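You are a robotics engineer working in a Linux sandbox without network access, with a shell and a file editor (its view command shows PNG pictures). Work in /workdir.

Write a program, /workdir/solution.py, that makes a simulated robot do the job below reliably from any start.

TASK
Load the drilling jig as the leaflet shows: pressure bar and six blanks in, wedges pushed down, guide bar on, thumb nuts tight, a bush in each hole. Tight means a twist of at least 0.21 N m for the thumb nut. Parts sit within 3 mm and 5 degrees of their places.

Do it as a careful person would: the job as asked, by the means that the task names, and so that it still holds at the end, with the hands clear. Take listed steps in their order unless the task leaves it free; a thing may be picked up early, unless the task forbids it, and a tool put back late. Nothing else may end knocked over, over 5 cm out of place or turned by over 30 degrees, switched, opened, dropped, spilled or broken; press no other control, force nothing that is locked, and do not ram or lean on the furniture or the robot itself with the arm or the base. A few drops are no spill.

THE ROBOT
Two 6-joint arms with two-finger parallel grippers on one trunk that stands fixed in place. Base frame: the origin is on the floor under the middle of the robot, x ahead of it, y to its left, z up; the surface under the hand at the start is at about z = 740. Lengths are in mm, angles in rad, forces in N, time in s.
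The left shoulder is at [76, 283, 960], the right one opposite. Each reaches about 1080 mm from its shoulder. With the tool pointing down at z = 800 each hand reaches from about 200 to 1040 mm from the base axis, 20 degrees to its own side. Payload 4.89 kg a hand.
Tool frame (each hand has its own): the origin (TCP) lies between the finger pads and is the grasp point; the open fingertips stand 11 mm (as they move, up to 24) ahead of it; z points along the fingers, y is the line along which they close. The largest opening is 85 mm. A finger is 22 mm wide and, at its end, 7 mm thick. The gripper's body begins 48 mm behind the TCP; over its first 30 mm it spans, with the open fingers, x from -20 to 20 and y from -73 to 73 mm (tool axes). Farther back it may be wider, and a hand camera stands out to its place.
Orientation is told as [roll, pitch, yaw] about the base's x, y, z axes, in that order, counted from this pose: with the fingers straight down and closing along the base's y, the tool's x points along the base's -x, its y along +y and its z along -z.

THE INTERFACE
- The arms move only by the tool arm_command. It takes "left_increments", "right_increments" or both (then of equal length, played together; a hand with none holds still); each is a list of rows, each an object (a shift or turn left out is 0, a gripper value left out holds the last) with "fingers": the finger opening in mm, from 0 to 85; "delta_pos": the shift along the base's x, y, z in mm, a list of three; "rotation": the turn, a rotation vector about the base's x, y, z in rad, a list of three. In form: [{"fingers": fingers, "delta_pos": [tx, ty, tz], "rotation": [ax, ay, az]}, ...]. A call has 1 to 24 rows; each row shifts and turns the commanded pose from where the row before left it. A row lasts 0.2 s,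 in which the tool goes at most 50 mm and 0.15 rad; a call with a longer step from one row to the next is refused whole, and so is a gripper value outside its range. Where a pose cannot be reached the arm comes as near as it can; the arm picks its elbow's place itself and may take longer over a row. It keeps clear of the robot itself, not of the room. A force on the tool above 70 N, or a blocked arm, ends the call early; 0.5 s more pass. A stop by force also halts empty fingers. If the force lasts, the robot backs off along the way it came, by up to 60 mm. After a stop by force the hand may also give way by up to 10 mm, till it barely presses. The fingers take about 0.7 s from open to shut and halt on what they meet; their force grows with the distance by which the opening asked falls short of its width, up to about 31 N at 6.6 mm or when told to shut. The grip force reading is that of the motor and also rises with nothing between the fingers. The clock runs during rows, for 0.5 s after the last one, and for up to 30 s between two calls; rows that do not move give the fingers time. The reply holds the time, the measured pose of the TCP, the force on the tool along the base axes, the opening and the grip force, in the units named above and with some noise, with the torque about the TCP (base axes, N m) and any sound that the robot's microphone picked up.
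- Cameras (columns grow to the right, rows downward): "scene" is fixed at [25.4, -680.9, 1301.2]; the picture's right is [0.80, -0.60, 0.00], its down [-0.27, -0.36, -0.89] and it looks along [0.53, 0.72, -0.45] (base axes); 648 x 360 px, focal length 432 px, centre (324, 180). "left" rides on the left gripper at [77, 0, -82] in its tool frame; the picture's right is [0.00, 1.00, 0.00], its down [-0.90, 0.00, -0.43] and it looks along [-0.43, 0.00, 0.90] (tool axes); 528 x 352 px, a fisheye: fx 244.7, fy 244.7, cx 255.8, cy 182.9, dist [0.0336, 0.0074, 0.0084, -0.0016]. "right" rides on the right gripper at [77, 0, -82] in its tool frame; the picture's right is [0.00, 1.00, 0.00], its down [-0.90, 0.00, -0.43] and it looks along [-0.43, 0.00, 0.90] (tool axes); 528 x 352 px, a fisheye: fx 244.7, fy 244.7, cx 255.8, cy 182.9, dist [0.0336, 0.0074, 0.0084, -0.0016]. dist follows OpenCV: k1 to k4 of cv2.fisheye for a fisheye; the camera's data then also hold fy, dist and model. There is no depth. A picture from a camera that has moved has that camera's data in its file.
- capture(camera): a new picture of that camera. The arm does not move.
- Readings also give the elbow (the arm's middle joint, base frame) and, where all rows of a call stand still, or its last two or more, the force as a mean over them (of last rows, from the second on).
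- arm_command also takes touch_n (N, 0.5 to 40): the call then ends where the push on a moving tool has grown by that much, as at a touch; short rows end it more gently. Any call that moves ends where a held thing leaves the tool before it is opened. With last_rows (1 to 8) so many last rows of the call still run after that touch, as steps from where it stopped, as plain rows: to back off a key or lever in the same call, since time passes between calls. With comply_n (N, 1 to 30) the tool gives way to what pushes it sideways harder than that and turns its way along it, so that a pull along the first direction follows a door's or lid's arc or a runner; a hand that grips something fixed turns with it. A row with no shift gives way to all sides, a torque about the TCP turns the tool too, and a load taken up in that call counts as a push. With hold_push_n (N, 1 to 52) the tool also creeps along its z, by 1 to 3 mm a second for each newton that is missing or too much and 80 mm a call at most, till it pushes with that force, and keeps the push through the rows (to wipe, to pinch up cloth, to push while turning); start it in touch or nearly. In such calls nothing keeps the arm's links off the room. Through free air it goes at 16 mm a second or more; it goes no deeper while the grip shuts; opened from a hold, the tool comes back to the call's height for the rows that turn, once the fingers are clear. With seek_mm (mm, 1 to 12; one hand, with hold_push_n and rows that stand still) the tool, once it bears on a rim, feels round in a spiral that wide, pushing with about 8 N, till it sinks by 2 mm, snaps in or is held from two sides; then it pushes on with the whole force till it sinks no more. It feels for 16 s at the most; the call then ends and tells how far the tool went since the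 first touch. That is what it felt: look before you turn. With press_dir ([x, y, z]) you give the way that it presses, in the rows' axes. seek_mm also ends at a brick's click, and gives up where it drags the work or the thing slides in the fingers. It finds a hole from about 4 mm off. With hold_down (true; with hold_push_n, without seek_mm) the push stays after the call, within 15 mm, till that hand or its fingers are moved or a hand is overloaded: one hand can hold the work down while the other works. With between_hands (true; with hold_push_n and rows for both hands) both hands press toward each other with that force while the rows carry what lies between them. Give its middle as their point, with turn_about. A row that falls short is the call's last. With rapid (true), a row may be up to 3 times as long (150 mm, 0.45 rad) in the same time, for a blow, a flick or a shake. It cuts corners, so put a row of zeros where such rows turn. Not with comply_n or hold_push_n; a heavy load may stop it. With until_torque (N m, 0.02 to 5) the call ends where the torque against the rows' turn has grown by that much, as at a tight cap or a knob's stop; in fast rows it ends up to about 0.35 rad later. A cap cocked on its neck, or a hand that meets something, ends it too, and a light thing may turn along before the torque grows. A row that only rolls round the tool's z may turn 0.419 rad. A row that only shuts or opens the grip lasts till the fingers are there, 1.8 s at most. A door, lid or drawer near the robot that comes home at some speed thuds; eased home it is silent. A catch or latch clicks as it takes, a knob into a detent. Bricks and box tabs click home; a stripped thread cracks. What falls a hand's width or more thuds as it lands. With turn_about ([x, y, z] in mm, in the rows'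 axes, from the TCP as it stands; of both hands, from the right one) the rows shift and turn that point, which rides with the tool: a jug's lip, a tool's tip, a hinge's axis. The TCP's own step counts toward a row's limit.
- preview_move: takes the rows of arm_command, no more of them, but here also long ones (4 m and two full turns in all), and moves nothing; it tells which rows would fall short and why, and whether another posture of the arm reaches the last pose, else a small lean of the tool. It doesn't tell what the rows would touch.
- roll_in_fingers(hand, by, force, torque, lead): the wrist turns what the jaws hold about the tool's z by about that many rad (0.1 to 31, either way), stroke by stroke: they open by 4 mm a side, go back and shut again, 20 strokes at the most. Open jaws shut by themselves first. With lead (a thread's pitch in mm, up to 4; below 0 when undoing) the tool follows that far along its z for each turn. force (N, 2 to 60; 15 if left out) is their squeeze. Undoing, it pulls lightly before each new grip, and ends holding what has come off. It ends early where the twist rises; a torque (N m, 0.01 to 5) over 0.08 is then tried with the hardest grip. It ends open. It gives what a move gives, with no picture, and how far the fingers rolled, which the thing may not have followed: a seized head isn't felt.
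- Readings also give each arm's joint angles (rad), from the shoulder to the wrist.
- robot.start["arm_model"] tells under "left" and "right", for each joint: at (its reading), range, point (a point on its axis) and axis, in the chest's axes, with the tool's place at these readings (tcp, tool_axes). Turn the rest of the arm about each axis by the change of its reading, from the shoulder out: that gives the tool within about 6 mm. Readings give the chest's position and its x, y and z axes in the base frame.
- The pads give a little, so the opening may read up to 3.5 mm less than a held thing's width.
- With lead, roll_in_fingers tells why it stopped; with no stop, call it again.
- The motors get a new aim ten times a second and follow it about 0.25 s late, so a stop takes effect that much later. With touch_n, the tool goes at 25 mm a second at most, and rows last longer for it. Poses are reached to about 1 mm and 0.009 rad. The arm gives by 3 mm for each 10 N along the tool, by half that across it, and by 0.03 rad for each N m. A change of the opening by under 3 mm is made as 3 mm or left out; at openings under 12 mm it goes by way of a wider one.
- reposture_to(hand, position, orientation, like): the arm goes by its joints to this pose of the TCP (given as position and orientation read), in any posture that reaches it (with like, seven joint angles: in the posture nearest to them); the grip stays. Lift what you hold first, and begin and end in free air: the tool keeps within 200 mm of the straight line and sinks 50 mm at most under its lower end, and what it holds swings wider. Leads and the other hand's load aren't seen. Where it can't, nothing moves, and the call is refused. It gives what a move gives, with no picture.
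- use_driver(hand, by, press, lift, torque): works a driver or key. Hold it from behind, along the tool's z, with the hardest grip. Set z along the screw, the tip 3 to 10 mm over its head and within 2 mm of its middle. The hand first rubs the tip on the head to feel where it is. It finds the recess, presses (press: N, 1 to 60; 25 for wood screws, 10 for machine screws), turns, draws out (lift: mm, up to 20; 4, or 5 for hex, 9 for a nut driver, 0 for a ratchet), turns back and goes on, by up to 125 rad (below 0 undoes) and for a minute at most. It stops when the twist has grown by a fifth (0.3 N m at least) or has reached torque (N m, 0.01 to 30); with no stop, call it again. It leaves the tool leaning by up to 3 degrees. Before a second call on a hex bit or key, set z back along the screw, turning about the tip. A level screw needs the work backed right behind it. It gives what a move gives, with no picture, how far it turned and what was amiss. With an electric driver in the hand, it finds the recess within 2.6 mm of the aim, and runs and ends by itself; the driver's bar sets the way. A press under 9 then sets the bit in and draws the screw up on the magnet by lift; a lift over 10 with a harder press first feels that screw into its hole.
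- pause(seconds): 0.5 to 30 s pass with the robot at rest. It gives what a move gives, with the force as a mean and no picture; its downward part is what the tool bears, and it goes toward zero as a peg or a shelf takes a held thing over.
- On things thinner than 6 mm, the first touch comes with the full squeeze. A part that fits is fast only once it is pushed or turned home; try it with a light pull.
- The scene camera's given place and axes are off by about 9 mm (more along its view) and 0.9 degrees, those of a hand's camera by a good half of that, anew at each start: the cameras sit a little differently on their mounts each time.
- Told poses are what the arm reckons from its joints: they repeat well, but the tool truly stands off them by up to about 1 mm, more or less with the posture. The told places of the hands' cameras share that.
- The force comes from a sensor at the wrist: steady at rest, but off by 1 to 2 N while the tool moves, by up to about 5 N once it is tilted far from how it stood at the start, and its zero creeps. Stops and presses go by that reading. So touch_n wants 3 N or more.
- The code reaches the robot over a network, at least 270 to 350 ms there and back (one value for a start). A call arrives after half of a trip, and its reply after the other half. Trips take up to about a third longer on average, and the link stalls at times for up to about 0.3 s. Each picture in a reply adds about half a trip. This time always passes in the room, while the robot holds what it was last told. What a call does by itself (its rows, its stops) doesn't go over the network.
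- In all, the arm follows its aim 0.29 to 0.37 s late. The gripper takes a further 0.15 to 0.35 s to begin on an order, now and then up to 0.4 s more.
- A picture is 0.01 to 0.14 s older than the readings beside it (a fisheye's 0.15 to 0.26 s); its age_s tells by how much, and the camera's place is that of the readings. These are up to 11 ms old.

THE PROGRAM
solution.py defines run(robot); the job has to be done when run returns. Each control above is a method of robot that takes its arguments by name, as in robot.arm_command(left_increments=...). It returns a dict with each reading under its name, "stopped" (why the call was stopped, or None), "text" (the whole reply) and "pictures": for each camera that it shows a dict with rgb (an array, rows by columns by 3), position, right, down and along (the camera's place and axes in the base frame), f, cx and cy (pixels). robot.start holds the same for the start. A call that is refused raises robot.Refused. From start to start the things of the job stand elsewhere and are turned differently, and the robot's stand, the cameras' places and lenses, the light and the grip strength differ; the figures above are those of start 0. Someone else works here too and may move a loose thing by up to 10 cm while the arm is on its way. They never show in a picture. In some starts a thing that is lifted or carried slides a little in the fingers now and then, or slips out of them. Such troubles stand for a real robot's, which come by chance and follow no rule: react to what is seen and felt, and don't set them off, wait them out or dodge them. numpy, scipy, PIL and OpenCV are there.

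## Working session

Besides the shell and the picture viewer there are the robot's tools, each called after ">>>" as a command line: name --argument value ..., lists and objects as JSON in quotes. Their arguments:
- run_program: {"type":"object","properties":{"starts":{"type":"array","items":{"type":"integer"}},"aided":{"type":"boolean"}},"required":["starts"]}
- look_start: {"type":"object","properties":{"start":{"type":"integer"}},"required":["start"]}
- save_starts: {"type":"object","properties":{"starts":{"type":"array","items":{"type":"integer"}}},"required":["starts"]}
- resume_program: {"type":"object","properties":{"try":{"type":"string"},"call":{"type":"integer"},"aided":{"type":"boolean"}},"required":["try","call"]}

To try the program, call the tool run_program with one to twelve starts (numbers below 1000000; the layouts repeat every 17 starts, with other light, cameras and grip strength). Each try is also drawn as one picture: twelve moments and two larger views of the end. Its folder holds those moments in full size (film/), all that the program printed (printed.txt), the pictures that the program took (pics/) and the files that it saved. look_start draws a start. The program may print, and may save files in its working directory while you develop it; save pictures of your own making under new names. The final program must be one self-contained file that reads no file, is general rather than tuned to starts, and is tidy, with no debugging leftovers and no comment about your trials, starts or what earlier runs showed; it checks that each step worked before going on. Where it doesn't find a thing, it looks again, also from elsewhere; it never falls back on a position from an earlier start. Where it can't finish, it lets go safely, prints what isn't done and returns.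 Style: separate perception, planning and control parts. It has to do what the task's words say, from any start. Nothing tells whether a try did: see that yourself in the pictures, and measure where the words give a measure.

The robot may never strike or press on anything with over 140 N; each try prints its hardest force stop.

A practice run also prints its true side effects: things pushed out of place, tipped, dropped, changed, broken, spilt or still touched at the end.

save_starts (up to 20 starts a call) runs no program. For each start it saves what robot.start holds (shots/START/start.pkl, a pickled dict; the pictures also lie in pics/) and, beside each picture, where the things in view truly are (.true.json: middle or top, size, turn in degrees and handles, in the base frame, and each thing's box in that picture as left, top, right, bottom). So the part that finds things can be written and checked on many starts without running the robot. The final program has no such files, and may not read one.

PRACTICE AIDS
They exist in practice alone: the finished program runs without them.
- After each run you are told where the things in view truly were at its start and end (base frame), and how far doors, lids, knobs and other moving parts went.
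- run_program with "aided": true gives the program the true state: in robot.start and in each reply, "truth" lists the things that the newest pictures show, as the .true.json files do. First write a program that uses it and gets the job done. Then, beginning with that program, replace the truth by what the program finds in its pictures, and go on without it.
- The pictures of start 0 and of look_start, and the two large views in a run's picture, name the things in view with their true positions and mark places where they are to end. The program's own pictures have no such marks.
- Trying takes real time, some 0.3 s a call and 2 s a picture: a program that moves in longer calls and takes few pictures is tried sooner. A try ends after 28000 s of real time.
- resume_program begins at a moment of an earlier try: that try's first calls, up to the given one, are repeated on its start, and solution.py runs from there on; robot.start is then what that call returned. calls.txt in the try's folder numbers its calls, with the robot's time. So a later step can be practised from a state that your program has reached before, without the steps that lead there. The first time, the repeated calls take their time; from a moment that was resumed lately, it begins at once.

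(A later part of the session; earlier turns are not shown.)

```bash
cd /workdir; cat src/5_planning.py; cat src/4_finding.py
```

```text
# ======================================================================================
# Planning
# ======================================================================================

DOWN = np.diag([-1.0, 1.0, -1.0, 1.0])  # the tool, pointing down and closing along the base's y
AMPLE = 25.0                            # room beyond this is not measured
STEP, SWING = 40.0, 0.14                # the longest shift and turn of a row
CROSSING = TABLE + STUD_TOP + 38        # a load at this height passes over everything


def pointing(position, yaw=0.0, lean=(0.0, 0.0)):
    """A pose of the tool: pointing down, yawed, and then leant about the base's x and y."""
    return shift(*position) @ turn(*lean) @ turn(z=yaw) @ DOWN


def slant(tool):
    return angle_between(tool[:3, 2], (0, 0, -1))


class Reach:
    """What one arm can reach, and where its wrist then lies."""

    def __init__(self, base):
        self.base, self.side = base, np.sign(base[1])

    def wrist(self, tool):
        """The wrist's frame: x along its link toward the elbow, y square to the arm's plane."""
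        centre = carry(tool, (0, 0, -242))
        x, y = (centre - self.base)[:2]
        bearing = np.arctan2(y, x) + self.side * np.arcsin(min(134 / np.hypot(x, y), 1))
        across = np.array([-np.sin(bearing), np.cos(bearing), 0])
        link = unit(np.cross(across, tool[:3, 2]))
        return frame(np.c_[link, across, np.cross(link, across)], centre)

    def roll(self, tool):
        """The angle of the last joint."""
        x, y, _ = self.wrist(tool)[:3, 0] @ tool[:3, :3]
        return np.arctan2(y, x)

    def can(self, tool, slack=0.0):
        """Whether the arm reaches a pose with something to spare; `slack` gives some of that up."""
        stretch = np.linalg.norm(carry(self.wrist(tool), (100, 134 * self.side, 0)) - self.base)
        return 135 - 3 * slack < stretch < 805 + slack and abs(self.roll(tool)) < 2.7 + slack / 30

    def coordinates(self, tool):
        """Place, yaw and lean of a pose, with the yaw counted the way that the wrist turns."""
        lean = unit(np.cross((0, 0, -1), tool[:3, 2])) * slant(tool)
        level, across = turn(*-lean) @ tool @ DOWN, self.wrist(tool)[:3, 1]
        bearing = np.arctan2(-across[0], across[1])
        return np.r_[tool[:3, 3], bearing + wrap(np.arctan2(level[1, 0], level[0, 0]) - bearing), lean[:2]]

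    def between(self, start, end, step=STEP):
        """Poses, a row apart, from after `start` up to `end`."""
        a, b = self.coordinates(start), self.coordinates(end)
        rows = max(np.linalg.norm(b[:3] - a[:3]) / step, (abs(b[3] - a[3]) + np.linalg.norm(b[4:] - a[4:])) / SWING)
        return [pointing(c[:3], c[3], c[4:]) for c in np.linspace(a, b, int(rows) + 2)[1:]]


def room(points, bodies):
    """How much room some points have to the bodies."""
    least, low, high = AMPLE, points.min(0), points.max(0)
    for body in bodies:
        if np.linalg.norm(body.middle - np.clip(body.middle, low, high)) > body.shape.radius + least:
            continue
        local = carry(inverse(body.pose), points)
        local = local[(np.abs(local - body.shape.middle) < body.shape.size / 2 + least).all(1)]
        if len(local):
            least = min(least, body.shape.distance(local).min())
    return least


def hand_room(reach, tool, opening, bodies, every=1):
    """The room of the hand (or of every so many of its points); less where its shape is known less well."""
    tips = carry(tool, fingers(round(opening)).cloud[::every])
    rest = np.vstack([carry(tool, PALM.cloud[::every]), carry(reach.wrist(tool), WRIST.cloud[::every])])
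    return min(room(tips, bodies), room(rest, bodies) - 5, rest[:, 2].min() - TABLE - 10)


def lowest(tool, opening):
    return carry(tool, fingers(round(opening)).corners)[:, 2].min()


def is_free(reach, tool, opening, bodies, load=None):
    """Whether the hand, and the points of a load in the tool's frame, are well clear of everything."""
    if lowest(tool, opening) < TABLE + 45 or hand_room(reach, tool, opening, bodies) < 12:
        return False
    points = None if load is None else carry(tool, load)
    return points is None or (points[:, 2].min() > TABLE + 40 and room(points, bodies) > 15)


def route(reach, start, goal, opening, bodies, load=None):
    """The corners of a way that goes straight up, across as low as is clear, and straight down."""
    for height in np.arange(min(start[2, 3], goal[2, 3]), TABLE + 550, 12):
        up, over = (shift(z=max(height - pose[2, 3], 0)) @ pose for pose in (start, goal))
        way = [up, over, *reach.between(up, over, 25)]
        if all(reach.can(pose, slack=8) and is_free(reach, pose, opening, bodies, load) for pose in way):
            return [up, over, goal]
    raise Trouble("there is no clear way")


def looks_at(reach, mount, target, distance, attitudes, bodies):
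    """Free poses, one for each yaw and lean that allows it, whose camera has the target in sight."""
    poses = []
    for yaw, *lean in attitudes:
        tool = pointing((0, 0, 0), yaw, lean)
        tool[:3, 3] = target - carry(tool, mount[:3, 3] + distance * np.array([-0.26, 0, 0.966]))
        if reach.can(tool) and is_free(reach, tool, 85, bodies):
            poses.append(tool)
    return poses


def in_sight(point, eye, bodies):
    return not any(body.shape.hides(*(carry(inverse(body.pose), p) for p in (point[None], eye)))[0] for body in bodies)


# A hold closes along `axis` of the part on a width; the fingertips pass the `anchor` by one of the
# `depths`; the tool comes from the part's top and is leant round the axis by one of the `leans` (degrees).
Hold = namedtuple("Hold", "axis width anchor depths leans cost")
Grip = namedtuple("Grip", "tool width lean cost")

X, Y, Z = np.eye(3)
SLANTS = (0, *(side * lean for lean in (8, 15, 21, 26, 31, 38, 45, 52) for side in (1, -1)))
SIDEWAYS, ROUND = (90, -90, 77, -77), (135, -135, 180, 128, -128, 142, -142)
HOLDS = {
    BAR: [Hold(Y, 18, (x, 0, 40), (6, 2), (0,), abs(x + 12) / 40) for x in (-12, 0, 40, -40, 70, -70)]
         + [Hold(Z, 50, (x, 0, 25), (6,), (0, 180), 2) for x in (0, 40, -40)],
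    BLANK: [Hold(Y, 23, (x, 0, 108), (6, 1, -2), SLANTS, abs(x) / 4) for x in (0, 3, -3)]
           + [Hold(X, 15, (0, y, 108), (5, 1), SLANTS, 0.8 + abs(y) / 4) for y in (0, 3, -3)]
           + [Hold(axis, width, (0, 0, z), (5,), (90, -90), 1) for axis, width in ((X, 15), (Y, 23)) for z in (60, 95)],
    WEDGE: [Hold(X, 25, (0, y, 69), (5, 1, -2), SLANTS, abs(y) / 4) for y in (0, 3, -3)]
           + [Hold(Y, 14.8, (0, 0, 69), (5, 1), SLANTS, 1.5), Hold(X, 25, (0, 0, 55), (4,), (87, -87), 1),
              Hold(Y, 13.5, (0, 0, 55), (5,), (90, -90), 1.5)],
    GUIDE: [Hold(Y, 30, (x, 0, 8), (5.5, 2), (0,), abs(x) / 25) for x in (0, 17, -17, 34, -34, 55, -55)],
    NUT: [Hold(Y, 29.7, (0, 0, 10), (5, 1, -2), SLANTS + SIDEWAYS + ROUND, 0)]
         + [Hold(carry(turn(z=yaw), Y), 31.5, (0, 0, 10), (1, -2), SLANTS, 2) for yaw in (0.26, -0.26)],
    BUSH: [Hold(X, 18, (0, 0, 20.5), (3.4, 1.5), SLANTS + SIDEWAYS + ROUND, 0),
           Hold(X, 18, (0, 0, 17), (0, -1.5), SLANTS[1:], 0.1), Hold(Z, 26, (0, 0, 13), (3,), (0, 180), 2)],
}


@lru_cache(maxsize=None)
def grips(kind):
    """All the ways to grip a kind, the better ones first; `tool` is in the part's frame."""
    found = []
    for hold in HOLDS[kind]:
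        for depth, lean in itertools.product(hold.depths, np.radians(hold.leans)):
            along = carry(turn(*hold.axis * lean), -Y if hold.axis is Z else -Z)
            axes = np.c_[np.cross(hold.axis, along), hold.axis, along]
            found.append(Grip(frame(axes, hold.anchor + along * (depth - fingertip(hold.width))), hold.width,
                              abs(lean), hold.cost + 0.15 * (hold.depths[0] - depth) + 0.5 * (lean != 0) + 0.3 * min(abs(lean), 1)))
    return sorted(found, key=lambda grip: grip.cost)


@lru_cache(maxsize=None)
def likenesses(kind):
    """The turns of a part in its own frame that change nothing."""
    spins = [turn(z=angle) for angle in np.arange(0, 2 * np.pi - 1e-6, kind.period or np.pi / 18)]
    if kind in (BAR, BLANK, GUIDE):
        spins += [nudge(spin, (0, 0, 0, np.pi, 0, 0), shift(*kind.shape.middle)) for spin in spins]
    return spins


# A stance is a pose of the part (one of its likenesses) for the grip, and an opening that has room there.
Stance = namedtuple("Stance", "pose opening cost")
Move = namedtuple("Move", "grip pick place")


def best_stance(reach, mount, kind, pose, grip, bodies, gaps, least_room, yaw=None):
    """The best way to have the hand, opened by one of the gaps, round a part at this pose."""
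    best, lift = Stance(None, None, np.inf), shift(z=CROSSING - carry(pose, kind.shape.corners)[:, 2].min())
    for likeness in likenesses(kind):
        tool = pose @ likeness @ grip.tool
        if (tool[2, 2] > -0.6 or abs(tool[2, 1]) > 0.24 or lowest(tool, grip.width) < TABLE + 1
                or not (reach.can(tool) and reach.can(lift @ tool))
                or hand_room(reach, tool, grip.width + gaps[-1], bodies, every=17) < least_room):
            continue
        cost = 0.5 * slant(tool) ** 2 + 0.05 * abs(reach.roll(tool))
        if yaw is not None:
            cost += 0.05 * abs(reach.coordinates(tool)[3] - yaw)
        if not in_sight(carry(tool, (0, 0, fingertip(grip.width) - 4)), carry(shift(z=50) @ tool, mount[:3, 3]), bodies):
            cost += 1.0
        for gap in gaps:
            if cost + 0.1 * (gaps[0] - gap) < best.cost:
                beside = hand_room(reach, shift(z=4) @ tool, grip.width + gap, bodies)
                total = cost + 0.1 * (gaps[0] - gap) + 3 / (1 + max(beside - least_room, 0)) ** 1.2
                if total < best.cost and hand_room(reach, tool, grip.width + gap, bodies) >= least_room:
                    best = Stance(pose @ likeness, grip.width + gap, total)
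    return best


def plan_move(reach, mount, part, bodies, goals, most_lean=np.pi):
    """The best move of a part to one of the goals, or None."""
    best, least = None, np.inf
    for grip in grips(part.kind):
        if grip.cost >= least:
            break
        if grip.lean > most_lean:
            continue
        pick = best_stance(reach, mount, part.kind, part.pose, grip, bodies, (14, 10, 7), 1.5)
        if grip.cost + pick.cost < least:
            yaw = reach.coordinates(pick.pose @ grip.tool)[3]
            for goal in goals:
                place = best_stance(reach, mount, part.kind, goal, grip, bodies, (10, 7, 4.5), 0.2, yaw)
                if grip.cost + pick.cost + place.cost < least:
                    best, least = Move(grip, pick, place), grip.cost + pick.cost + place.cost
    return best


def hemmed_in(reaches, mount, part, world):
    """Whether no hand will get at a part from above, once the parts that come before it are in the jig."""
    before = list(itertools.takewhile(lambda seat: seat.kind is not part.kind, SEATS))
    bodies = [body for body in world.bodies(part) if all(seat.kind is not body.kind for seat in before)]
    bodies += [Body(seat.kind, seat.pose(world.jig)) for seat in before]
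    return all(best_stance(reach, mount, part.kind, part.pose, grip, bodies, (10,), 3).pose is None
               for grip in grips(part.kind) if grip.lean == 0 for reach in reaches)


def free_spot(reach, kind, near, bodies):
    """An open place on the front of the bench, on this arm's side."""
    spots = level_grid(((400, 640), (-480, 0) if reach.side < 0 else (-100, 320)), 20, TABLE + 5).reshape(-1, 3)
    space = np.min([body.distance(spots) for body in bodies], axis=0)
    return spots[np.argmax(np.minimum(space, kind.shape.radius + 130) - 0.05 * np.linalg.norm(spots - near, axis=1))]


def plan_setting_down(reach, mount, part, bodies):
    """A move to an open place, which stands the part up as far as one move can; or None."""
    x, y, _ = free_spot(reach, part.kind, part.middle, bodies)
    for rest in sorted(part.kind.rests, key=lambda rest: -rest[2, 2]):
        goals = [part.kind.resting(rest, x, y, yaw) for yaw in np.arange(8) * np.pi / 4]
        goals = [goal for goal in goals if room(carry(goal, part.shape.cloud), bodies) > 8]
        move = plan_move(reach, mount, part, bodies, goals[:1] if part.kind.period == 0 and rest is UPRIGHT else goals)
        if move:
            return move
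    return None


def plan_drag(reach, mount, part, bodies):
    """A move that slides a bar by one of its ends to where its middle can be gripped; or None."""
    middle = next((grip for grip in grips(part.kind) if abs((part.pose @ grip.tool)[2, 2]) > 0.9), None)
    if part.kind not in (BAR, GUIDE) or not middle:
        return None
    ends = [middle._replace(tool=shift(x=side * offset) @ middle.tool)
            for offset in np.arange(60, part.shape.size[0] / 2, 15) for side in (1, -1)]
    picks = [(best_stance(reach, mount, part.kind, part.pose, grip, bodies, (14, 10, 7), 1.5), grip) for grip in ends]
    pick, grip = min(picks, key=lambda pair: pair[0].cost)
    if pick.pose is None:
        return None
    tool, points = pick.pose @ grip.tool, carry(part.pose, part.shape.cloud)
    least = min(room(points, bodies), 5) - 1
    for length, angle in itertools.product((30, 50, 70, 100, 130), np.arange(24) * np.pi / 12):
        way = [shift(step * np.cos(angle), step * np.sin(angle)) for step in np.arange(length, 0, -10)]
        goal = way[0] @ pick.pose
        if (best_stance(reach, mount, part.kind, goal, middle, bodies, (14,), 6).pose is not None
                and all(reach.can(step @ tool) and room(carry(step, points), bodies) > least
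                        and hand_room(reach, step @ tool, pick.opening, bodies) > 1 for step in way)):
            return Move(grip, pick, pick._replace(pose=goal))
    return None


def hover_over(reach, tool, opening, bodies):
    """The lowest pose over a grip at which the hand may arrive without feeling its way."""
    for height in range(45, 250, 10):
        if hand_room(reach, shift(z=height) @ tool, opening, bodies) >= 8:
            break
    return shift(z=height) @ tool


def plan_poke(reach, jig, point, quarters, bodies):
    """The roomiest pose, square to the jig, that has the shut fingertips at a point."""
    tools = [frame((jig.pose @ turn(z=quarter * np.pi / 2) @ DOWN)[:3, :3], point + (0, 0, fingertip(0)))
             for quarter in quarters]
    return max(tools, key=lambda tool: 100 * reach.can(tool) + hand_room(reach, tool, 0, bodies) - abs(reach.roll(tool)))


# ======================================================================================
# Perception: finding the things
# ======================================================================================

SEEN, SURE = 0.25, 0.4  # the support from which a fit counts, and from which it leaves no doubt


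def chart(views, area, pitch, height, colour, known):
    """The views, less the known bodies, laid on a level plane. What lies in it stays sharp."""
    grid = level_grid(area, pitch, height)
    layers, weights = np.zeros(grid.shape, np.float32), np.full(grid.shape[:2], 0.02, np.float32)
    for view in views:
        pixels, sight = view.project(grid), view.pose[:3, 3] - grid
        steepness = np.maximum(unit(sight)[..., 2], 0).astype(np.float32)
        unknown = np.prod([view.clear] + [1 - view.silhouette(body.shape, body.pose) for body in known], 0, np.uint8)
        weight = sample(unknown, pixels, cv2.INTER_NEAREST) * steepness ** 4
        edges = edge_field(sample(view.image, pixels), 3 * view.grain)
        layers += np.dstack([edges, sample(view.coloured(colour), pixels)]) * weight[..., None]
        weights += weight
    return cv2.GaussianBlur(layers / weights[..., None], (0, 0), 0.7)


def stencil(shape, pose, pitch):
    """What a chart holds round a shape that lies at its middle."""
    half, fine = int(shape.radius / pitch) + 6, 4
    canvas = np.zeros(((2 * half + 1) * fine,) * 2, np.float32)
    for low, high, style in shape.pieces:
        corners = (carry(pose, np.vstack([low, high]))[:, :2] / pitch + half + 0.5) * fine - 0.5
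        if style != "hole" or abs(pose[2, 2]) > 0.9:
            cv2.fillConvexPoly(canvas, cv2.convexHull(np.rint(corners).astype(np.int32)), float(style != "hole"))
    inside = cv2.resize(canvas, None, fx=1 / fine, fy=1 / fine, interpolation=cv2.INTER_AREA)
    edges = edge_field(inside, 0.3)
    around = cv2.dilate(inside, np.ones((9, 9))) - cv2.dilate(inside, np.ones((3, 3)))
    return np.dstack([edges / np.linalg.norm(edges, axis=2).sum(), inside / inside.sum() - around / around.sum()]) / 2


def candidates(kind, rest, views, area, count, known):
    """The poses on the bench in which the views look most like the kind."""
    sought = replace(kind, shape=kind.marks or kind.shape)
    corners = carry(sought.resting(rest), sought.shape.corners)
    reach = np.linalg.norm(corners[:, :2], axis=1).max()
    pitch, period = np.clip(reach / 40, 2, 4), kind.period if abs(rest[2, 2]) > 0.9 else 2 * np.pi
    layers = chart(views, area, pitch, corners[:, 2].max() - kind.sink, kind.colour, known)
    best, best_yaw = np.full(layers.shape[:2], -1.0), np.zeros(layers.shape[:2])
    for yaw in np.arange(0, period + 1e-9, min(2.5 * pitch / reach, 0.4)):
        pattern = stencil(sought.shape, sought.resting(rest, yaw=yaw), pitch)
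        padded = cv2.copyMakeBorder(layers, *[len(pattern) // 2] * 4, cv2.BORDER_CONSTANT)
        likeness = cv2.matchTemplate(padded, pattern, cv2.TM_CCORR)
        best_yaw[likeness > best] = yaw
        best = np.maximum(best, likeness)
    found = []
    for _ in range(count):
        _, score, _, (column, row) = cv2.minMaxLoc(best)
        x, y = area[0][0] + column * pitch, area[1][0] + row * pitch
        found.append(Body(kind, sought.resting(rest, x, y, best_yaw[row, column]), score))
        covered = (column, row) + 1.6 * (carry(found[-1].pose, sought.shape.corners)[:, :2] - (x, y)) / pitch
        cv2.fillConvexPoly(best, cv2.convexHull(np.rint(covered).astype(np.int32)), -1)
    return found


def find_fixture(kind, views, doubt, count=1, others=()):
    """The jig, the leaflet, the rack or the board, whichever way round it stands."""
    found = []
    for body in candidates(kind, UPRIGHT, views, BENCH, count, others):
        for start in (body, body.reversed()):
            fitted = fit_body(start, views, doubt, others)
            found.append(Body(kind, fitted.pose, (body.score + 2 * fitted.score) / 3))
    return max(found, key=lambda body: body.score)


def fit_body(body, views, doubt, others=(), axes=np.eye(3)):
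    """Fits a body that stands in the room. `doubt` is for its shifts along and turns about `axes`."""
    about = frame(axes, body.middle)
    fit = EdgeFit(body.kind, views, lambda values, view: inverse(view.pose) @ nudge(body.pose, values, about),
                  doubt, others).search().search(0.3).refine()
    return Body(body.kind, nudge(body.pose, fit.values, about), fit.support())


def calibrate(camera, far, close, jig):
    """Corrects a camera's place on its hand by its views of the jig; gives the jig as it sees it."""
    start = shift(z=TABLE - jig.pose[2, 3]) @ jig.pose

    def relative(values, view):
        return inverse(view.told @ twisted(values[6:])) @ start @ twisted(values[:6])

    fit = EdgeFit(JIG, far, relative, (8, 8, 0.3, 0.001, 0.001, 0.03, 5, 5, 8, 0.008, 0.008, 0.008))
    fit.search().search(0.4).refine((5, 3))
    fit.views = close
    fit.search(0.7).search(0.3).refine((6, 5, 4, 3))
    camera.error, camera.calibrated = twisted(fit.values[6:]), True
    fit.views = far + close
    for view in fit.views:
        view.mask_hand()
    fit.refine((3, 2, 2, 1.5))
    camera.error = twisted(fit.values[6:])
    return Body(JIG, start @ twisted(fit.values[:6]), fit.support())


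def fit_held(kind, held, view, others):
    """Fits a part between the pads, which let it slide and swing. Small changes are taken for noise."""
    pads = shift(z=fingertip(view.opening) - 8)

    def relative(values, view):
        return inverse(view.pose) @ view.tool @ nudge(held, values, pads)

    near = EdgeFit(kind, [view], relative, (0.25 + 2 * abs(view.tool[2, 0]), 0.25, 2, 0.004, 0.015, 0.004), others)
    wide = EdgeFit(kind, [view], relative, (3, 0.25, 4, 0.004, 0.06, 0.004), others)
    near.search(1.5).search(0.4).refine()
    wide.search(1.3).search(0.3).search(0.1).refine()
    fit = wide if wide.support() > 1.25 * near.support() + 0.08 else near
    clear = np.abs(fit.values) > (1, np.inf, 2.8, np.inf, 0.035, np.inf)
    return nudge(held, fit.values * clear, pads), fit.support()


def flat_doubt(kind, pose, shift_doubt):
    """The doubt of a thing on a level surface: it may be shifted, and turned if that shows."""
    shows_turn = kind.period > 0 or abs(pose[2, 2]) < 0.9
    return shift_doubt, shift_doubt, 0, 0, 0, shows_turn * min(shift_doubt / kind.shape.radius, 0.25)


def overlaps(body, others):
    """Whether the middle of the body lies in one of the others, or the middle of one in it."""
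    return any(min(other.distance(body.middle[None])[0], body.distance(other.middle[None])[0]) < 1 for other in others)


def find_lying(kind, views, area, count, others):
    """About `count` things on the bench that look like the kind in any of its ways to lie, the surest first."""
    seen = []
    for rest in kind.rests:
        for body in candidates(kind, rest, views, area, count + 2, others):
            if body.score > 0.2 and not overlaps(body, others):
                for start in [body] if abs(rest[2, 2]) > 0.9 else [body, body.reversed()]:
                    fitted = fit_body(start, views, flat_doubt(kind, body.pose, 2.5), others)
                    seen.append(Body(kind, fitted.pose, (body.score + 2 * fitted.score) / 3))
    found = []
    for body in sorted(seen, key=lambda body: -body.score):
        if body.score > 0.3 and not overlaps(body, found):
            found.append(body)
    return found


def find_racked(rack, views, others):
    """The blanks and wedges that stand in the rack's slots."""
    def standing(kind, x, y, neighbours):
        body = Body(kind, rack.pose @ shift(x, y, SLOT_FLOOR))
        return fit_body(body, views, (0.7, 0.7, 0, 0, 0, 0.01), [rack, *neighbours, *others])

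    found = []
    for _ in range(2):
        found = [max((standing(kind, *slot, found[:i] + found[i + 1:]) for kind in (BLANK, WEDGE)),
                     key=lambda body: body.score) for i, slot in enumerate(SLOTS)]
    return [body for body in found if body.score > 0.25]


class World:
    """What is known to stand on the bench, and how views change that."""

    def __init__(self):
        self.jig = self.leaflet = self.rack = self.board = None
        self.loose, self.seated = [], {}
        self.first_views, self.first_parts = [], []

    def bodies(self, *without):
        known = [self.jig, self.leaflet, self.rack, self.board, *self.loose, *self.seated.values()]
        return [body for body in known if body and body not in without]

    def lying(self, kind):
        return [part for part in self.loose if part.kind is kind]

    def missing(self, kind):
        """How many parts of a kind are neither in the jig nor known to lie somewhere."""
        return sum(seat.kind is kind for seat in SEATS) - sum(body.kind is kind for body in self.bodies())

    def racked(self, part):
        return part.upright and self.rack.distance(carry(part.pose, [(0, 0, 5)]))[0] < 0

    def find_parts(self, views):
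        """Finds the parts as they are laid out, and keeps these views."""
        for kind in (BAR, GUIDE, NUT, BUSH):
            self.loose += find_lying(kind, views, BENCH, self.missing(kind), self.bodies())[:self.missing(kind)]
        self.first_views, self.first_parts = views, [replace(part) for part in self.loose]

    def is_foreign(self, body):
        """Whether this is something that lay here all along while all parts of its kind lay elsewhere."""
        own = [part for part in self.first_parts if part.kind is body.kind and part.score > SURE]
        if len(own) < sum(seat.kind is body.kind for seat in SEATS) or overlaps(body, own):
            return False
        fixtures = [self.jig, self.leaflet]
        return fit_body(body, self.first_views, flat_doubt(body.kind, body.pose, 1.5), fixtures).score > 0.55 * body.score

    def find_again(self, kind, views, area, checked=False):
        """Forgets where the parts of a kind lay on an area of the bench, and finds them in the views."""
        (x0, x1), (y0, y1) = area
        for part in self.lying(kind):
            if x0 < part.middle[0] < x1 and y0 < part.middle[1] < y1 and not self.racked(part):
                self.loose.remove(part)
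        found = find_lying(kind, views, area, self.missing(kind) + 2, self.bodies())
        self.loose += [replace(body, checked=checked) for body in found if not self.is_foreign(body)][:self.missing(kind)]

    def refit_jig(self, view, *in_hand):
        """Finds the jig, or the guide bar on it, as this camera sees it from here; the rest goes along."""
        mark = self.seated.get(GUIDE_SEAT, self.jig)
        seen = fit_body(mark, [view], (1, 1, 0.5, 0, 0, 0.003), self.bodies(mark) + list(in_hand))
        if seen.score > SEEN:
            change = seen.pose @ np.linalg.inv(mark.pose)
            for body in (self.jig, *self.seated.values()):
                body.pose = change @ body.pose

    def refit_part(self, part, view):
        """Finds a loose part anew, near where it was. Tells whether it is there."""
        doubt = (1.5, 1.5, 0.5, 0.006, 0.006, 0.02) if self.racked(part) else flat_doubt(part.kind, part.pose, 2)
        seen = fit_body(part, [view], doubt, self.bodies(part))
        if seen.score > SEEN:
            part.pose, part.score = seen.pose, seen.score
        return seen.score > SEEN

    def shows_seated(self, seat, views):
        """Whether the views show a part at its seat."""
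        part = self.seated[seat]
        doubt = (0.7, 1.5, 0.7, 0.015, 0.01, 0.25 if seat.kind is NUT else 0.005)
        seen = fit_body(part, views, doubt, self.bodies(part), self.jig.pose[:3, :3])
        error = carry(inverse(seat.pose(self.jig)), seen.middle) - part.shape.middle
        if seen.score > SEEN and seat.kind is NUT:
            part.pose = seen.pose
        return seen.score > SEEN and np.abs(error[:2]).max() < 4 and abs(error[2]) < 3
```

```bash
cd /workdir; cat dev/hooks.py; cat dev/resume.py; cat dev/ex30.py; cat dev/lib.py; cat dev/build.sh
```

```text
# ---------------- development hooks ----------------
import pickle as _pickle, time as _time, traceback as _traceback
np.set_printoptions(precision=1, suppress=True, linewidth=220)
_D = dict(n=0, truth=[], t=0, log=[], job=None, prints=0, resume=None)
_NAMES = {'pressure bar': 'pressure bar', 'blank': 'slat blank', 'wedge': 'clamping wedge', 'guide bar': 'guide bar', 'bush': 'drill bush', 'thumb nut': 'thumb nut'}
_KINDS = {k.name: k for k in (JIG, LEAFLET, RACK, BOARD, BAR, BLANK, WEDGE, GUIDE, NUT, BUSH)}
_F = open('log.txt', 'w')
def _p(*a): _F.write(f"[{_D['n']} {_D['t']:.0f}s] " + ' '.join(map(str, a)) + '\n'); _F.flush()
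_print = print
def print(*a):
    _p('PRINT', *a); _D['prints'] += 1
    if _D['prints'] < 6 or 'end' in a[0] or 'CRASH' in a[0] or 'not done' in a[0]: _print(_D['n'], *a)
class _Robot:
    def __init__(s, r):
        s._r = r; s.start = r.start; s.Refused = r.Refused
        if _D['resume']: s.start = {**_D['resume']['start'], **{k: v for k, v in r.start.items() if k != 'pictures'}}
    def __getattr__(s, name):
        f = getattr(s._r, name)
        def call(**kw):
            r = f(**kw); _D['n'] += 1; _D['t'] = r.get('time', _D['t'])
            if 'truth' in r: _D['truth'] = r['truth']
            extra = [l for l in r['text'].split('\n') if not l.startswith(('left', 'right', 'time', 'chest', 'stopped', 'truth'))] if name != 'capture' else []
            if (r.get('stopped') and 'changed by as much' not in r['stopped']) or extra: _p('   !', name, r.get('stopped'), extra)
            return r
        return call
def _tr(body):
    T = [t for t in (_D['truth'] or []) if t['name'] == _NAMES.get(body.kind.name)]
    if not T: return ''
    t = min(T, key=lambda t: np.linalg.norm(body.middle - t['centre']))
    return f"err{body.middle - t['centre']} tilt{t['tilt']}"
def _yaw(p): return round(float(np.degrees(np.arctan2(p[1, 0], p[0, 0]))), 1)
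def _hook(owner, name, after):
    f = owner[name] if isinstance(owner, dict) else getattr(owner, name)
    def g(*a, **k):
        r = f(*a, **k); after(r, *a, **k); return r
    if isinstance(owner, dict): owner[name] = g
    else: setattr(owner, name, g)
def _b(b): return b and (b.kind.name, b.pose.copy(), b.score)
def _ub(b): return b and Body(_KINDS[b[0]], b[1].copy(), b[2])
def _state(j):
    w = j.world
    return dict(fix={k: _b(getattr(w, k)) for k in ('jig', 'leaflet', 'rack', 'board')}, loose=[_b(b) for b in w.loose], first=[_b(b) for b in w.first_parts],
                seated={SEATS.index(s): _b(b) for s, b in w.seated.items()},
                arms={a.name: dict(aim=a.aim, checks=a.checks.copy(), held=a.held, width=a.width, part=_b(a.part), camera=dict(a.camera.__dict__)) for a in j.arms})
def _restore(j, s):
    w = j.world
    for k, b in s['fix'].items(): setattr(w, k, _ub(b))
    w.loose = [_ub(b) for b in s['loose']]; w.first_parts = [_ub(b) for b in s['first']]; w.seated = {SEATS[i]: _ub(b) for i, b in s['seated'].items()}
    for a in j.arms:
        d = dict(s['arms'][a.name]); a.camera.__dict__.update(d.pop('camera')); a.part = _ub(d.pop('part')); a.__dict__.update(d)
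    for hand, pic, opening in _D['resume'].get('views', []):
        v = View(dict(pic, rgb=cv2.imdecode(pic['rgb'], 1)), getattr(j, hand).camera, opening); w.first_views.append(v)
def _look(v, arm):
    v.n = _D['n']; j = _D['job']
    _D['log'].append(dict(n=v.n, hand=arm.name, opening=arm.opening, told=v.told, mount=arm.camera.mount, error=arm.camera.error, tint=arm.camera.bench_tint, truth=_D['truth'], fits=[],
                          bodies=[_b(b) for b in j.world.bodies()], held=arm.part and (arm.part.kind.name, arm.held.copy()), state=_state(j)))
    v.entry = _D['log'][-1]
_hook(Arm, 'look', _look)
def _fit(r, body, views, doubt, *a):
    if len(views) == 1 or (0 < len(views) < 4 and body in _D['job'].world.seated.values()):
        for v in views: v.entry['fits'].append((body.kind.name, body.pose.copy(), r.pose, r.score))
        d = inverse(body.pose) @ r.pose
        if body.kind is not JIG: _p(f'   fit{len(views)} {body.kind.name} {r.score:.2f} d{r.middle - body.middle} r{np.degrees(rotation_vector(d[:3, :3]))} {_tr(r)}')
        else: _p(f'   jig {r.score:.2f} {r.pose[:3, 3]} {_yaw(r.pose)}')
_hook(globals(), 'fit_body', _fit)
def _held(r, kind, held, view, others):
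    view.entry['fits'].append((kind.name, view.tool @ held, view.tool @ r[0], r[1]))
    pads = shift(z=fingertip(view.opening) - 8); d = inverse(pads) @ r[0] @ inverse(held) @ pads
    _p(f'   held {kind.name} {r[1]:.2f} w{view.opening} F{[a for a in _D['job'].arms if a.part][0].force} T{[a for a in _D['job'].arms if a.part][0].torque * 100}', '' if np.allclose(d, np.eye(4), atol=1e-4) else f'SLID d{d[:3, 3]} r{np.degrees(rotation_vector(d[:3, :3]))}', _tr(Body(kind, view.tool @ r[0])))
_hook(globals(), 'fit_held', _held)
_hook(globals(), 'calibrate', lambda r, cam, far, close, jig: _p(f'calibrated {len(close)} {r.score:.2f} {r.pose[:3, 3]} {_yaw(r.pose)} mount {cam.error[:3, 3]} {1000 * rotation_vector(cam.error[:3, :3])}'))
_hook(globals(), 'find_lying', lambda r, kind, *a: _p('found', kind.name, ' '.join(f'{b.score:.2f}{b.middle[:2].round()}z{b.pose[2, 2]:.0f}' for b in r)))
_hook(globals(), 'find_racked', lambda r, *a: _p('racked', ' '.join(f'{b.kind.name[0]}{b.score:.2f}' for b in r)))
_hook(globals(), 'find_fixture', lambda r, *a: _p('fixture', r.kind.name, f'{r.score:.2f} {r.pose[:3, 3]} {_yaw(r.pose)}'))
_hook(World, 'is_foreign', lambda r, w, b: _p('   foreign', r, b.middle))
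def _plan(r, job, parts, ways):
    part, arm, m, make = r; way = getattr(make, '__name__', 'seat'); a, b = m.pick.pose @ m.grip.tool, m.place.pose @ m.grip.tool
    _p(f"PLAN {part.kind.name} {make.args[0].x if way == 'seat' else ''} {arm.name} {way} from {part.middle} cost {m.grip.cost:.1f} {m.pick.cost:.1f} {m.place.cost:.1f} yaw {np.degrees(arm.reach.coordinates(a)[3]):.0f}>{np.degrees(arm.reach.coordinates(b)[3]):.0f} slant {np.degrees(slant(a)):.0f}>{np.degrees(slant(b)):.0f} open {m.pick.opening} {m.place.opening}")
_hook(Job, 'plan', _plan)
_hook(Arm, 'feel', lambda r, arm, goal, **k: _p(f'   feel {r} rest{arm.pose[:3, 3] - goal[:3, 3]} rot{np.degrees(rotation_vector(arm.pose[:3, :3] @ goal[:3, :3].T))} F{arm.force} w{arm.opening}'))
_hook(Arm, 'press', lambda r, arm, force: _p(f'   press {r} tip {arm.pose[2, 3] - fingertip(0):.1f} F{arm.force}'))
_hook(Arm, 'screw', lambda r, arm, *a: _p(f'   screw {r} z{(arm.pose @ arm.held)[2, 3]:.1f} F{arm.force} w{arm.opening}'))
_hook(Arm, 'seek', lambda r, arm, *a: _p(f'   seek {r} {(arm.pose @ arm.held)[:3, 3]} F{arm.force}'))
_hook(Arm, 'give_way', lambda r, arm, f, t: _p(f'   gave {(arm.pose @ arm.held)[:3, 3]} {_yaw(arm.pose)} F{arm.force - f} T{(arm.torque - t) * 100}'))
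_hook(Job, 'feel_for_stop', lambda r, job, arm, tool: _p('   stop', (r - tool)[:3, 3]))
def _init(r, job, robot):
    _D.update(job=job)
    if _D['resume']: _restore(job, _D['resume']['state']); _D['n'] = _D['resume']['n']
_hook(Job, '__init__', _init)
_run = run
def run(robot):
    t = _time.process_time(); wrapped = _Robot(robot)
    start = {**wrapped.start, 'pictures': {k: {**p, 'rgb': None} for k, p in wrapped.start['pictures'].items()}}
    try: _run(wrapped)
    except Exception: print('CRASH ' + _traceback.format_exc())
    print('end; cpu', round(_time.process_time() - t), 'seated', len(_D['job'].world.seated))
    _pickle.dump(_D['log'], open('log.pkl', 'wb')); _pickle.dump(start, open('start.pkl', 'wb'))
"""resume.py RUN CALL [extra.py] [views]: builds a dev solution that goes on from the picture taken at that call."""
import sys,base64,subprocess
exec(open('/workdir/dev/lib.py').read())
name,n=sys.argv[1],int(sys.argv[2]); L=run_log(name)
R=dict(n=n,state=L[n]['state'],start=pickle.load(open(run_dir(name)+'/start.pkl','rb')))
if 'views' in sys.argv:
    R['views']=[(e['hand'],dict(json.load(open(e['file']+'.json')),rgb=cv2.imencode('.jpg',cv2.imread(e['file']+'.png')[...,::-1],[1,93])[1]),e['opening']) for e in L.values() if not e['state']['fix']['rack']]
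extra=open(sys.argv[3]).read() if len(sys.argv)>3 and sys.argv[3].endswith('.py') else ''
open('/tmp/extra.py','w').write(f"import base64 as _b64\n_D['resume']=_pickle.loads(_b64.b64decode({base64.b64encode(pickle.dumps(R))!r}))\nJob.take_stock=lambda self: None\n"+extra)
subprocess.run(['/workdir/dev/build.sh','dev','/tmp/extra.py'])
def _exp(self):
    arm, w, seat = self.right, self.world, GUIDE_SEAT
    like = max(likenesses(GUIDE), key=lambda l: np.trace((inverse(seat.pose(w.jig) @ l) @ arm.pose @ arm.held)[:3, :3]))
    w.refit_jig(self.sight_load(arm), arm.part)
    def st(tag): _p(tag, (arm.pose @ arm.held)[:3, 3], np.degrees(rotation_vector(arm.pose[:3, :3] @ tool[:3, :3].T)), 'F', arm.force - f0, 'T', (arm.torque - t0) * 100)
    def relax():
        for _ in range(3):
            f, t = arm.force - f0, arm.torque - t0
            arm.play([nudge(arm.aim, (0.2 * f[0], 0.2 * f[1], 0, 0, 0, 0.03 * t[2]), shift(*arm.aim[:3, 3]))] * 3); st('   relax')
    for dx, ya, yb in [(0,-1,2),(2,1,1),(-2,-3,1),(0,-1,6),(0,5,-1)]:
        tool = seat.pose(w.jig) @ shift(dx, (ya + yb) / 2) @ turn(z=(yb - ya) / 270) @ like @ inverse(arm.held)
        _p('---', dx, ya, yb)
        arm.go(shift(z=seat.mouth + 5) @ tool, step=12); f0, t0 = arm.force, arm.torque
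        arm.play(arm.reach.between(arm.aim, shift(z=-9) @ arm.aim, 2) + [shift(z=-9) @ arm.aim] * 3); st('down')
        for r in (2.4,):
            arm.play([shift(r * np.cos(a), r * np.sin(a)) @ arm.aim for a in np.arange(18) * np.pi / 8] + [arm.aim] * 3); st('circle')
        if dx: arm.play([arm.aim] * 6, comply_n=1); arm.forget_aim(); st('   comply')
        else: relax()
        arm.play(arm.reach.between(arm.aim, shift(z=18) @ arm.aim, 2)); arm.rise(1); st('up')
        view = arm.look(); fit = EdgeFit(GUIDE, [view], lambda v, view: inverse(view.pose) @ view.tool @ nudge(arm.held, v, shift(z=fingertip(30) - 8)), (2, .5, 2, .004, .03, .004), w.bodies()).search().search(.3).refine()
        _p('pivot', fit.values * (1, 1, 1, 57, 57, 57)); arm.held = nudge(arm.held, fit.values * (0, 0, 0, 0, 1, 0), shift(z=fingertip(30) - 8))
Job.steps = lambda self: [('exp', partial(_exp, self))]
Job.recover = lambda self: None
Job.withdraw = lambda self: None
ATTEMPTS = 1
"""Load the program's sections into this namespace, for offline tests."""
import glob,os,pickle,sys,time
sys.path.insert(0,'/workdir/dev')
for _f in sorted(glob.glob('/workdir/src/[0-9]_*.py')): exec(compile(open(_f).read(),_f,'exec'))
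from mont import mont
np.set_printoptions(precision=2,suppress=True,linewidth=200)
def survey_log(layout):
    return pickle.load(open(glob.glob(f'/workdir/runs/01[89]_start{layout+17}/log.pkl')[0],'rb'))
def tool_of(r,h): return frame(Rotation.from_euler('xyz',r[h+'_orientation']).as_matrix()@np.diag([-1.,1,-1]),r[h+'_position'])
def survey_views(k):
    L=survey_log(k); S=L[0]['state']
    cams={h:Camera(L[0]['reply']['pictures'][h],tool_of(S,h)) for h in('left','right')}
    V={h:[View(e['reply']['pictures'][h],cams[h],85) for e in L[1:] if h in e['reply']['pictures']] for h in cams}
    return L,cams,V
def yaw_of(p): return np.degrees(np.arctan2(p[1,0],p[0,0]))
def overlay(view,bodies,K=2,crop=None,others=None):
    im=cv2.resize(view.rgb[...,::-1],None,fx=K,fy=K,interpolation=cv2.INTER_CUBIC)
    for b in bodies:
        rel=inverse(view.pose)@b.pose
        p,_,_=view.outline(b.shape,rel,[o for o in (bodies if others is None else others) if o is not b])
        for q in np.rint((view.pixels(carry(rel,p))+.5)*K-.5).astype(int): im[q[1],q[0]]=(255,0,255)
    if crop is not None:
        c=np.rint(view.project(np.array([crop[0]]))[0]).astype(int); r=crop[1]
        im=cv2.copyMakeBorder(im,*[r*K]*4,cv2.BORDER_CONSTANT); c=np.clip(c,0,[527,351]); im=im[c[1]*K:(c[1]+2*r)*K,c[0]*K:(c[0]+2*r)*K]
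    return im
def survey_cal(k):
    L,cams,V=survey_views(k); C=pickle.load(open(f'/workdir/dev/cal/{k}.pkl','rb'))
    for h in cams:
        cams[h].error=C[h][1]; cams[h].calibrated=True
        for v in V[h]: v.mask_hand(); v.tints
    T={}
    for e in L:
        for t in e['reply'].get('truth',[]): T[t['name'],tuple(t['centre'])]=t
    return V['right']+V['left'],Body(JIG,C['right'][0]),list(T.values())
KINDS={k.name:k for k in(JIG,LEAFLET,RACK,BOARD,BAR,BLANK,WEDGE,GUIDE,NUT,BUSH)}
def bodies_of(k): return [Body(KINDS[n],p,s) for n,p,s in pickle.load(open(f'/workdir/dev/cal/b{k}.pkl','rb'))]
import json
def run_dir(name): return glob.glob(f'/workdir/runs/*{name}')[-1] if not os.path.isdir(name) else name
def run_log(name):
    L=pickle.load(open(run_dir(name)+'/log.pkl','rb'))
    fs=sorted((f[:-4] for f in glob.glob(run_dir(name)+'/pics/*.png') if not os.path.basename(f).startswith('000')),key=lambda f:int(os.path.basename(f).split('_')[0]))
    for e,f in zip(L,fs[len(fs)-len(L):]): e['file']=f
    return {e['n']:e for e in L}
def view_of(name,e):
    base=e['file']
    pic=json.load(open(base+'.json')); pic['rgb']=cv2.imread(base+'.png')[...,::-1].copy()
    cam=Camera(pic,np.eye(4)); cam.mount=e['mount']; cam.error=e['error']; cam.calibrated=not np.allclose(e['error'],np.eye(4)); cam.bench_tint=e['tint']
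    v=View(pic,cam,e['opening']); v.told=e['told']; v.tool=v.told@inverse(cam.mount); v.mask_hand(); return v
def known_of(e): return [Body(KINDS[n],p,s) for n,p,s in e['bodies']]
def show(name,ns,out='/tmp/o.png',K=2,crop=None,cols=2,plain=False):
    L=run_log(name); ims=[]
    for n in ns:
        e=L[n]; v=view_of(name,e); B=[Body(KINDS[k],b,s) for k,a,b,s in e['fits']]
        c=None if crop is None else (B[-1].middle,crop)
        ims.append(overlay(v,[] if plain else B,K,c))
    mont(ims,out,cols,1.0,[str(n) for n in ns])
NAMES={'pressure bar':'pressure bar','blank':'slat blank','wedge':'clamping wedge','guide bar':'guide bar','bush':'drill bush','thumb nut':'thumb nut'}
def truth_of(e,body):
    T=[t for t in e['truth'] if t['name']==NAMES.get(body.kind.name)]
    return min(T,key=lambda t:np.linalg.norm(body.middle-t['centre'])) if T else None
#!/bin/bash
# build.sh final | dev [extra.py]
cd /workdir
cat src/[0-9]_*.py > solution.py
if [ "$1" = dev ]; then cat dev/hooks.py ${2:-} >> solution.py; fi
python3 -m py_compile solution.py && wc -l solution.py
```

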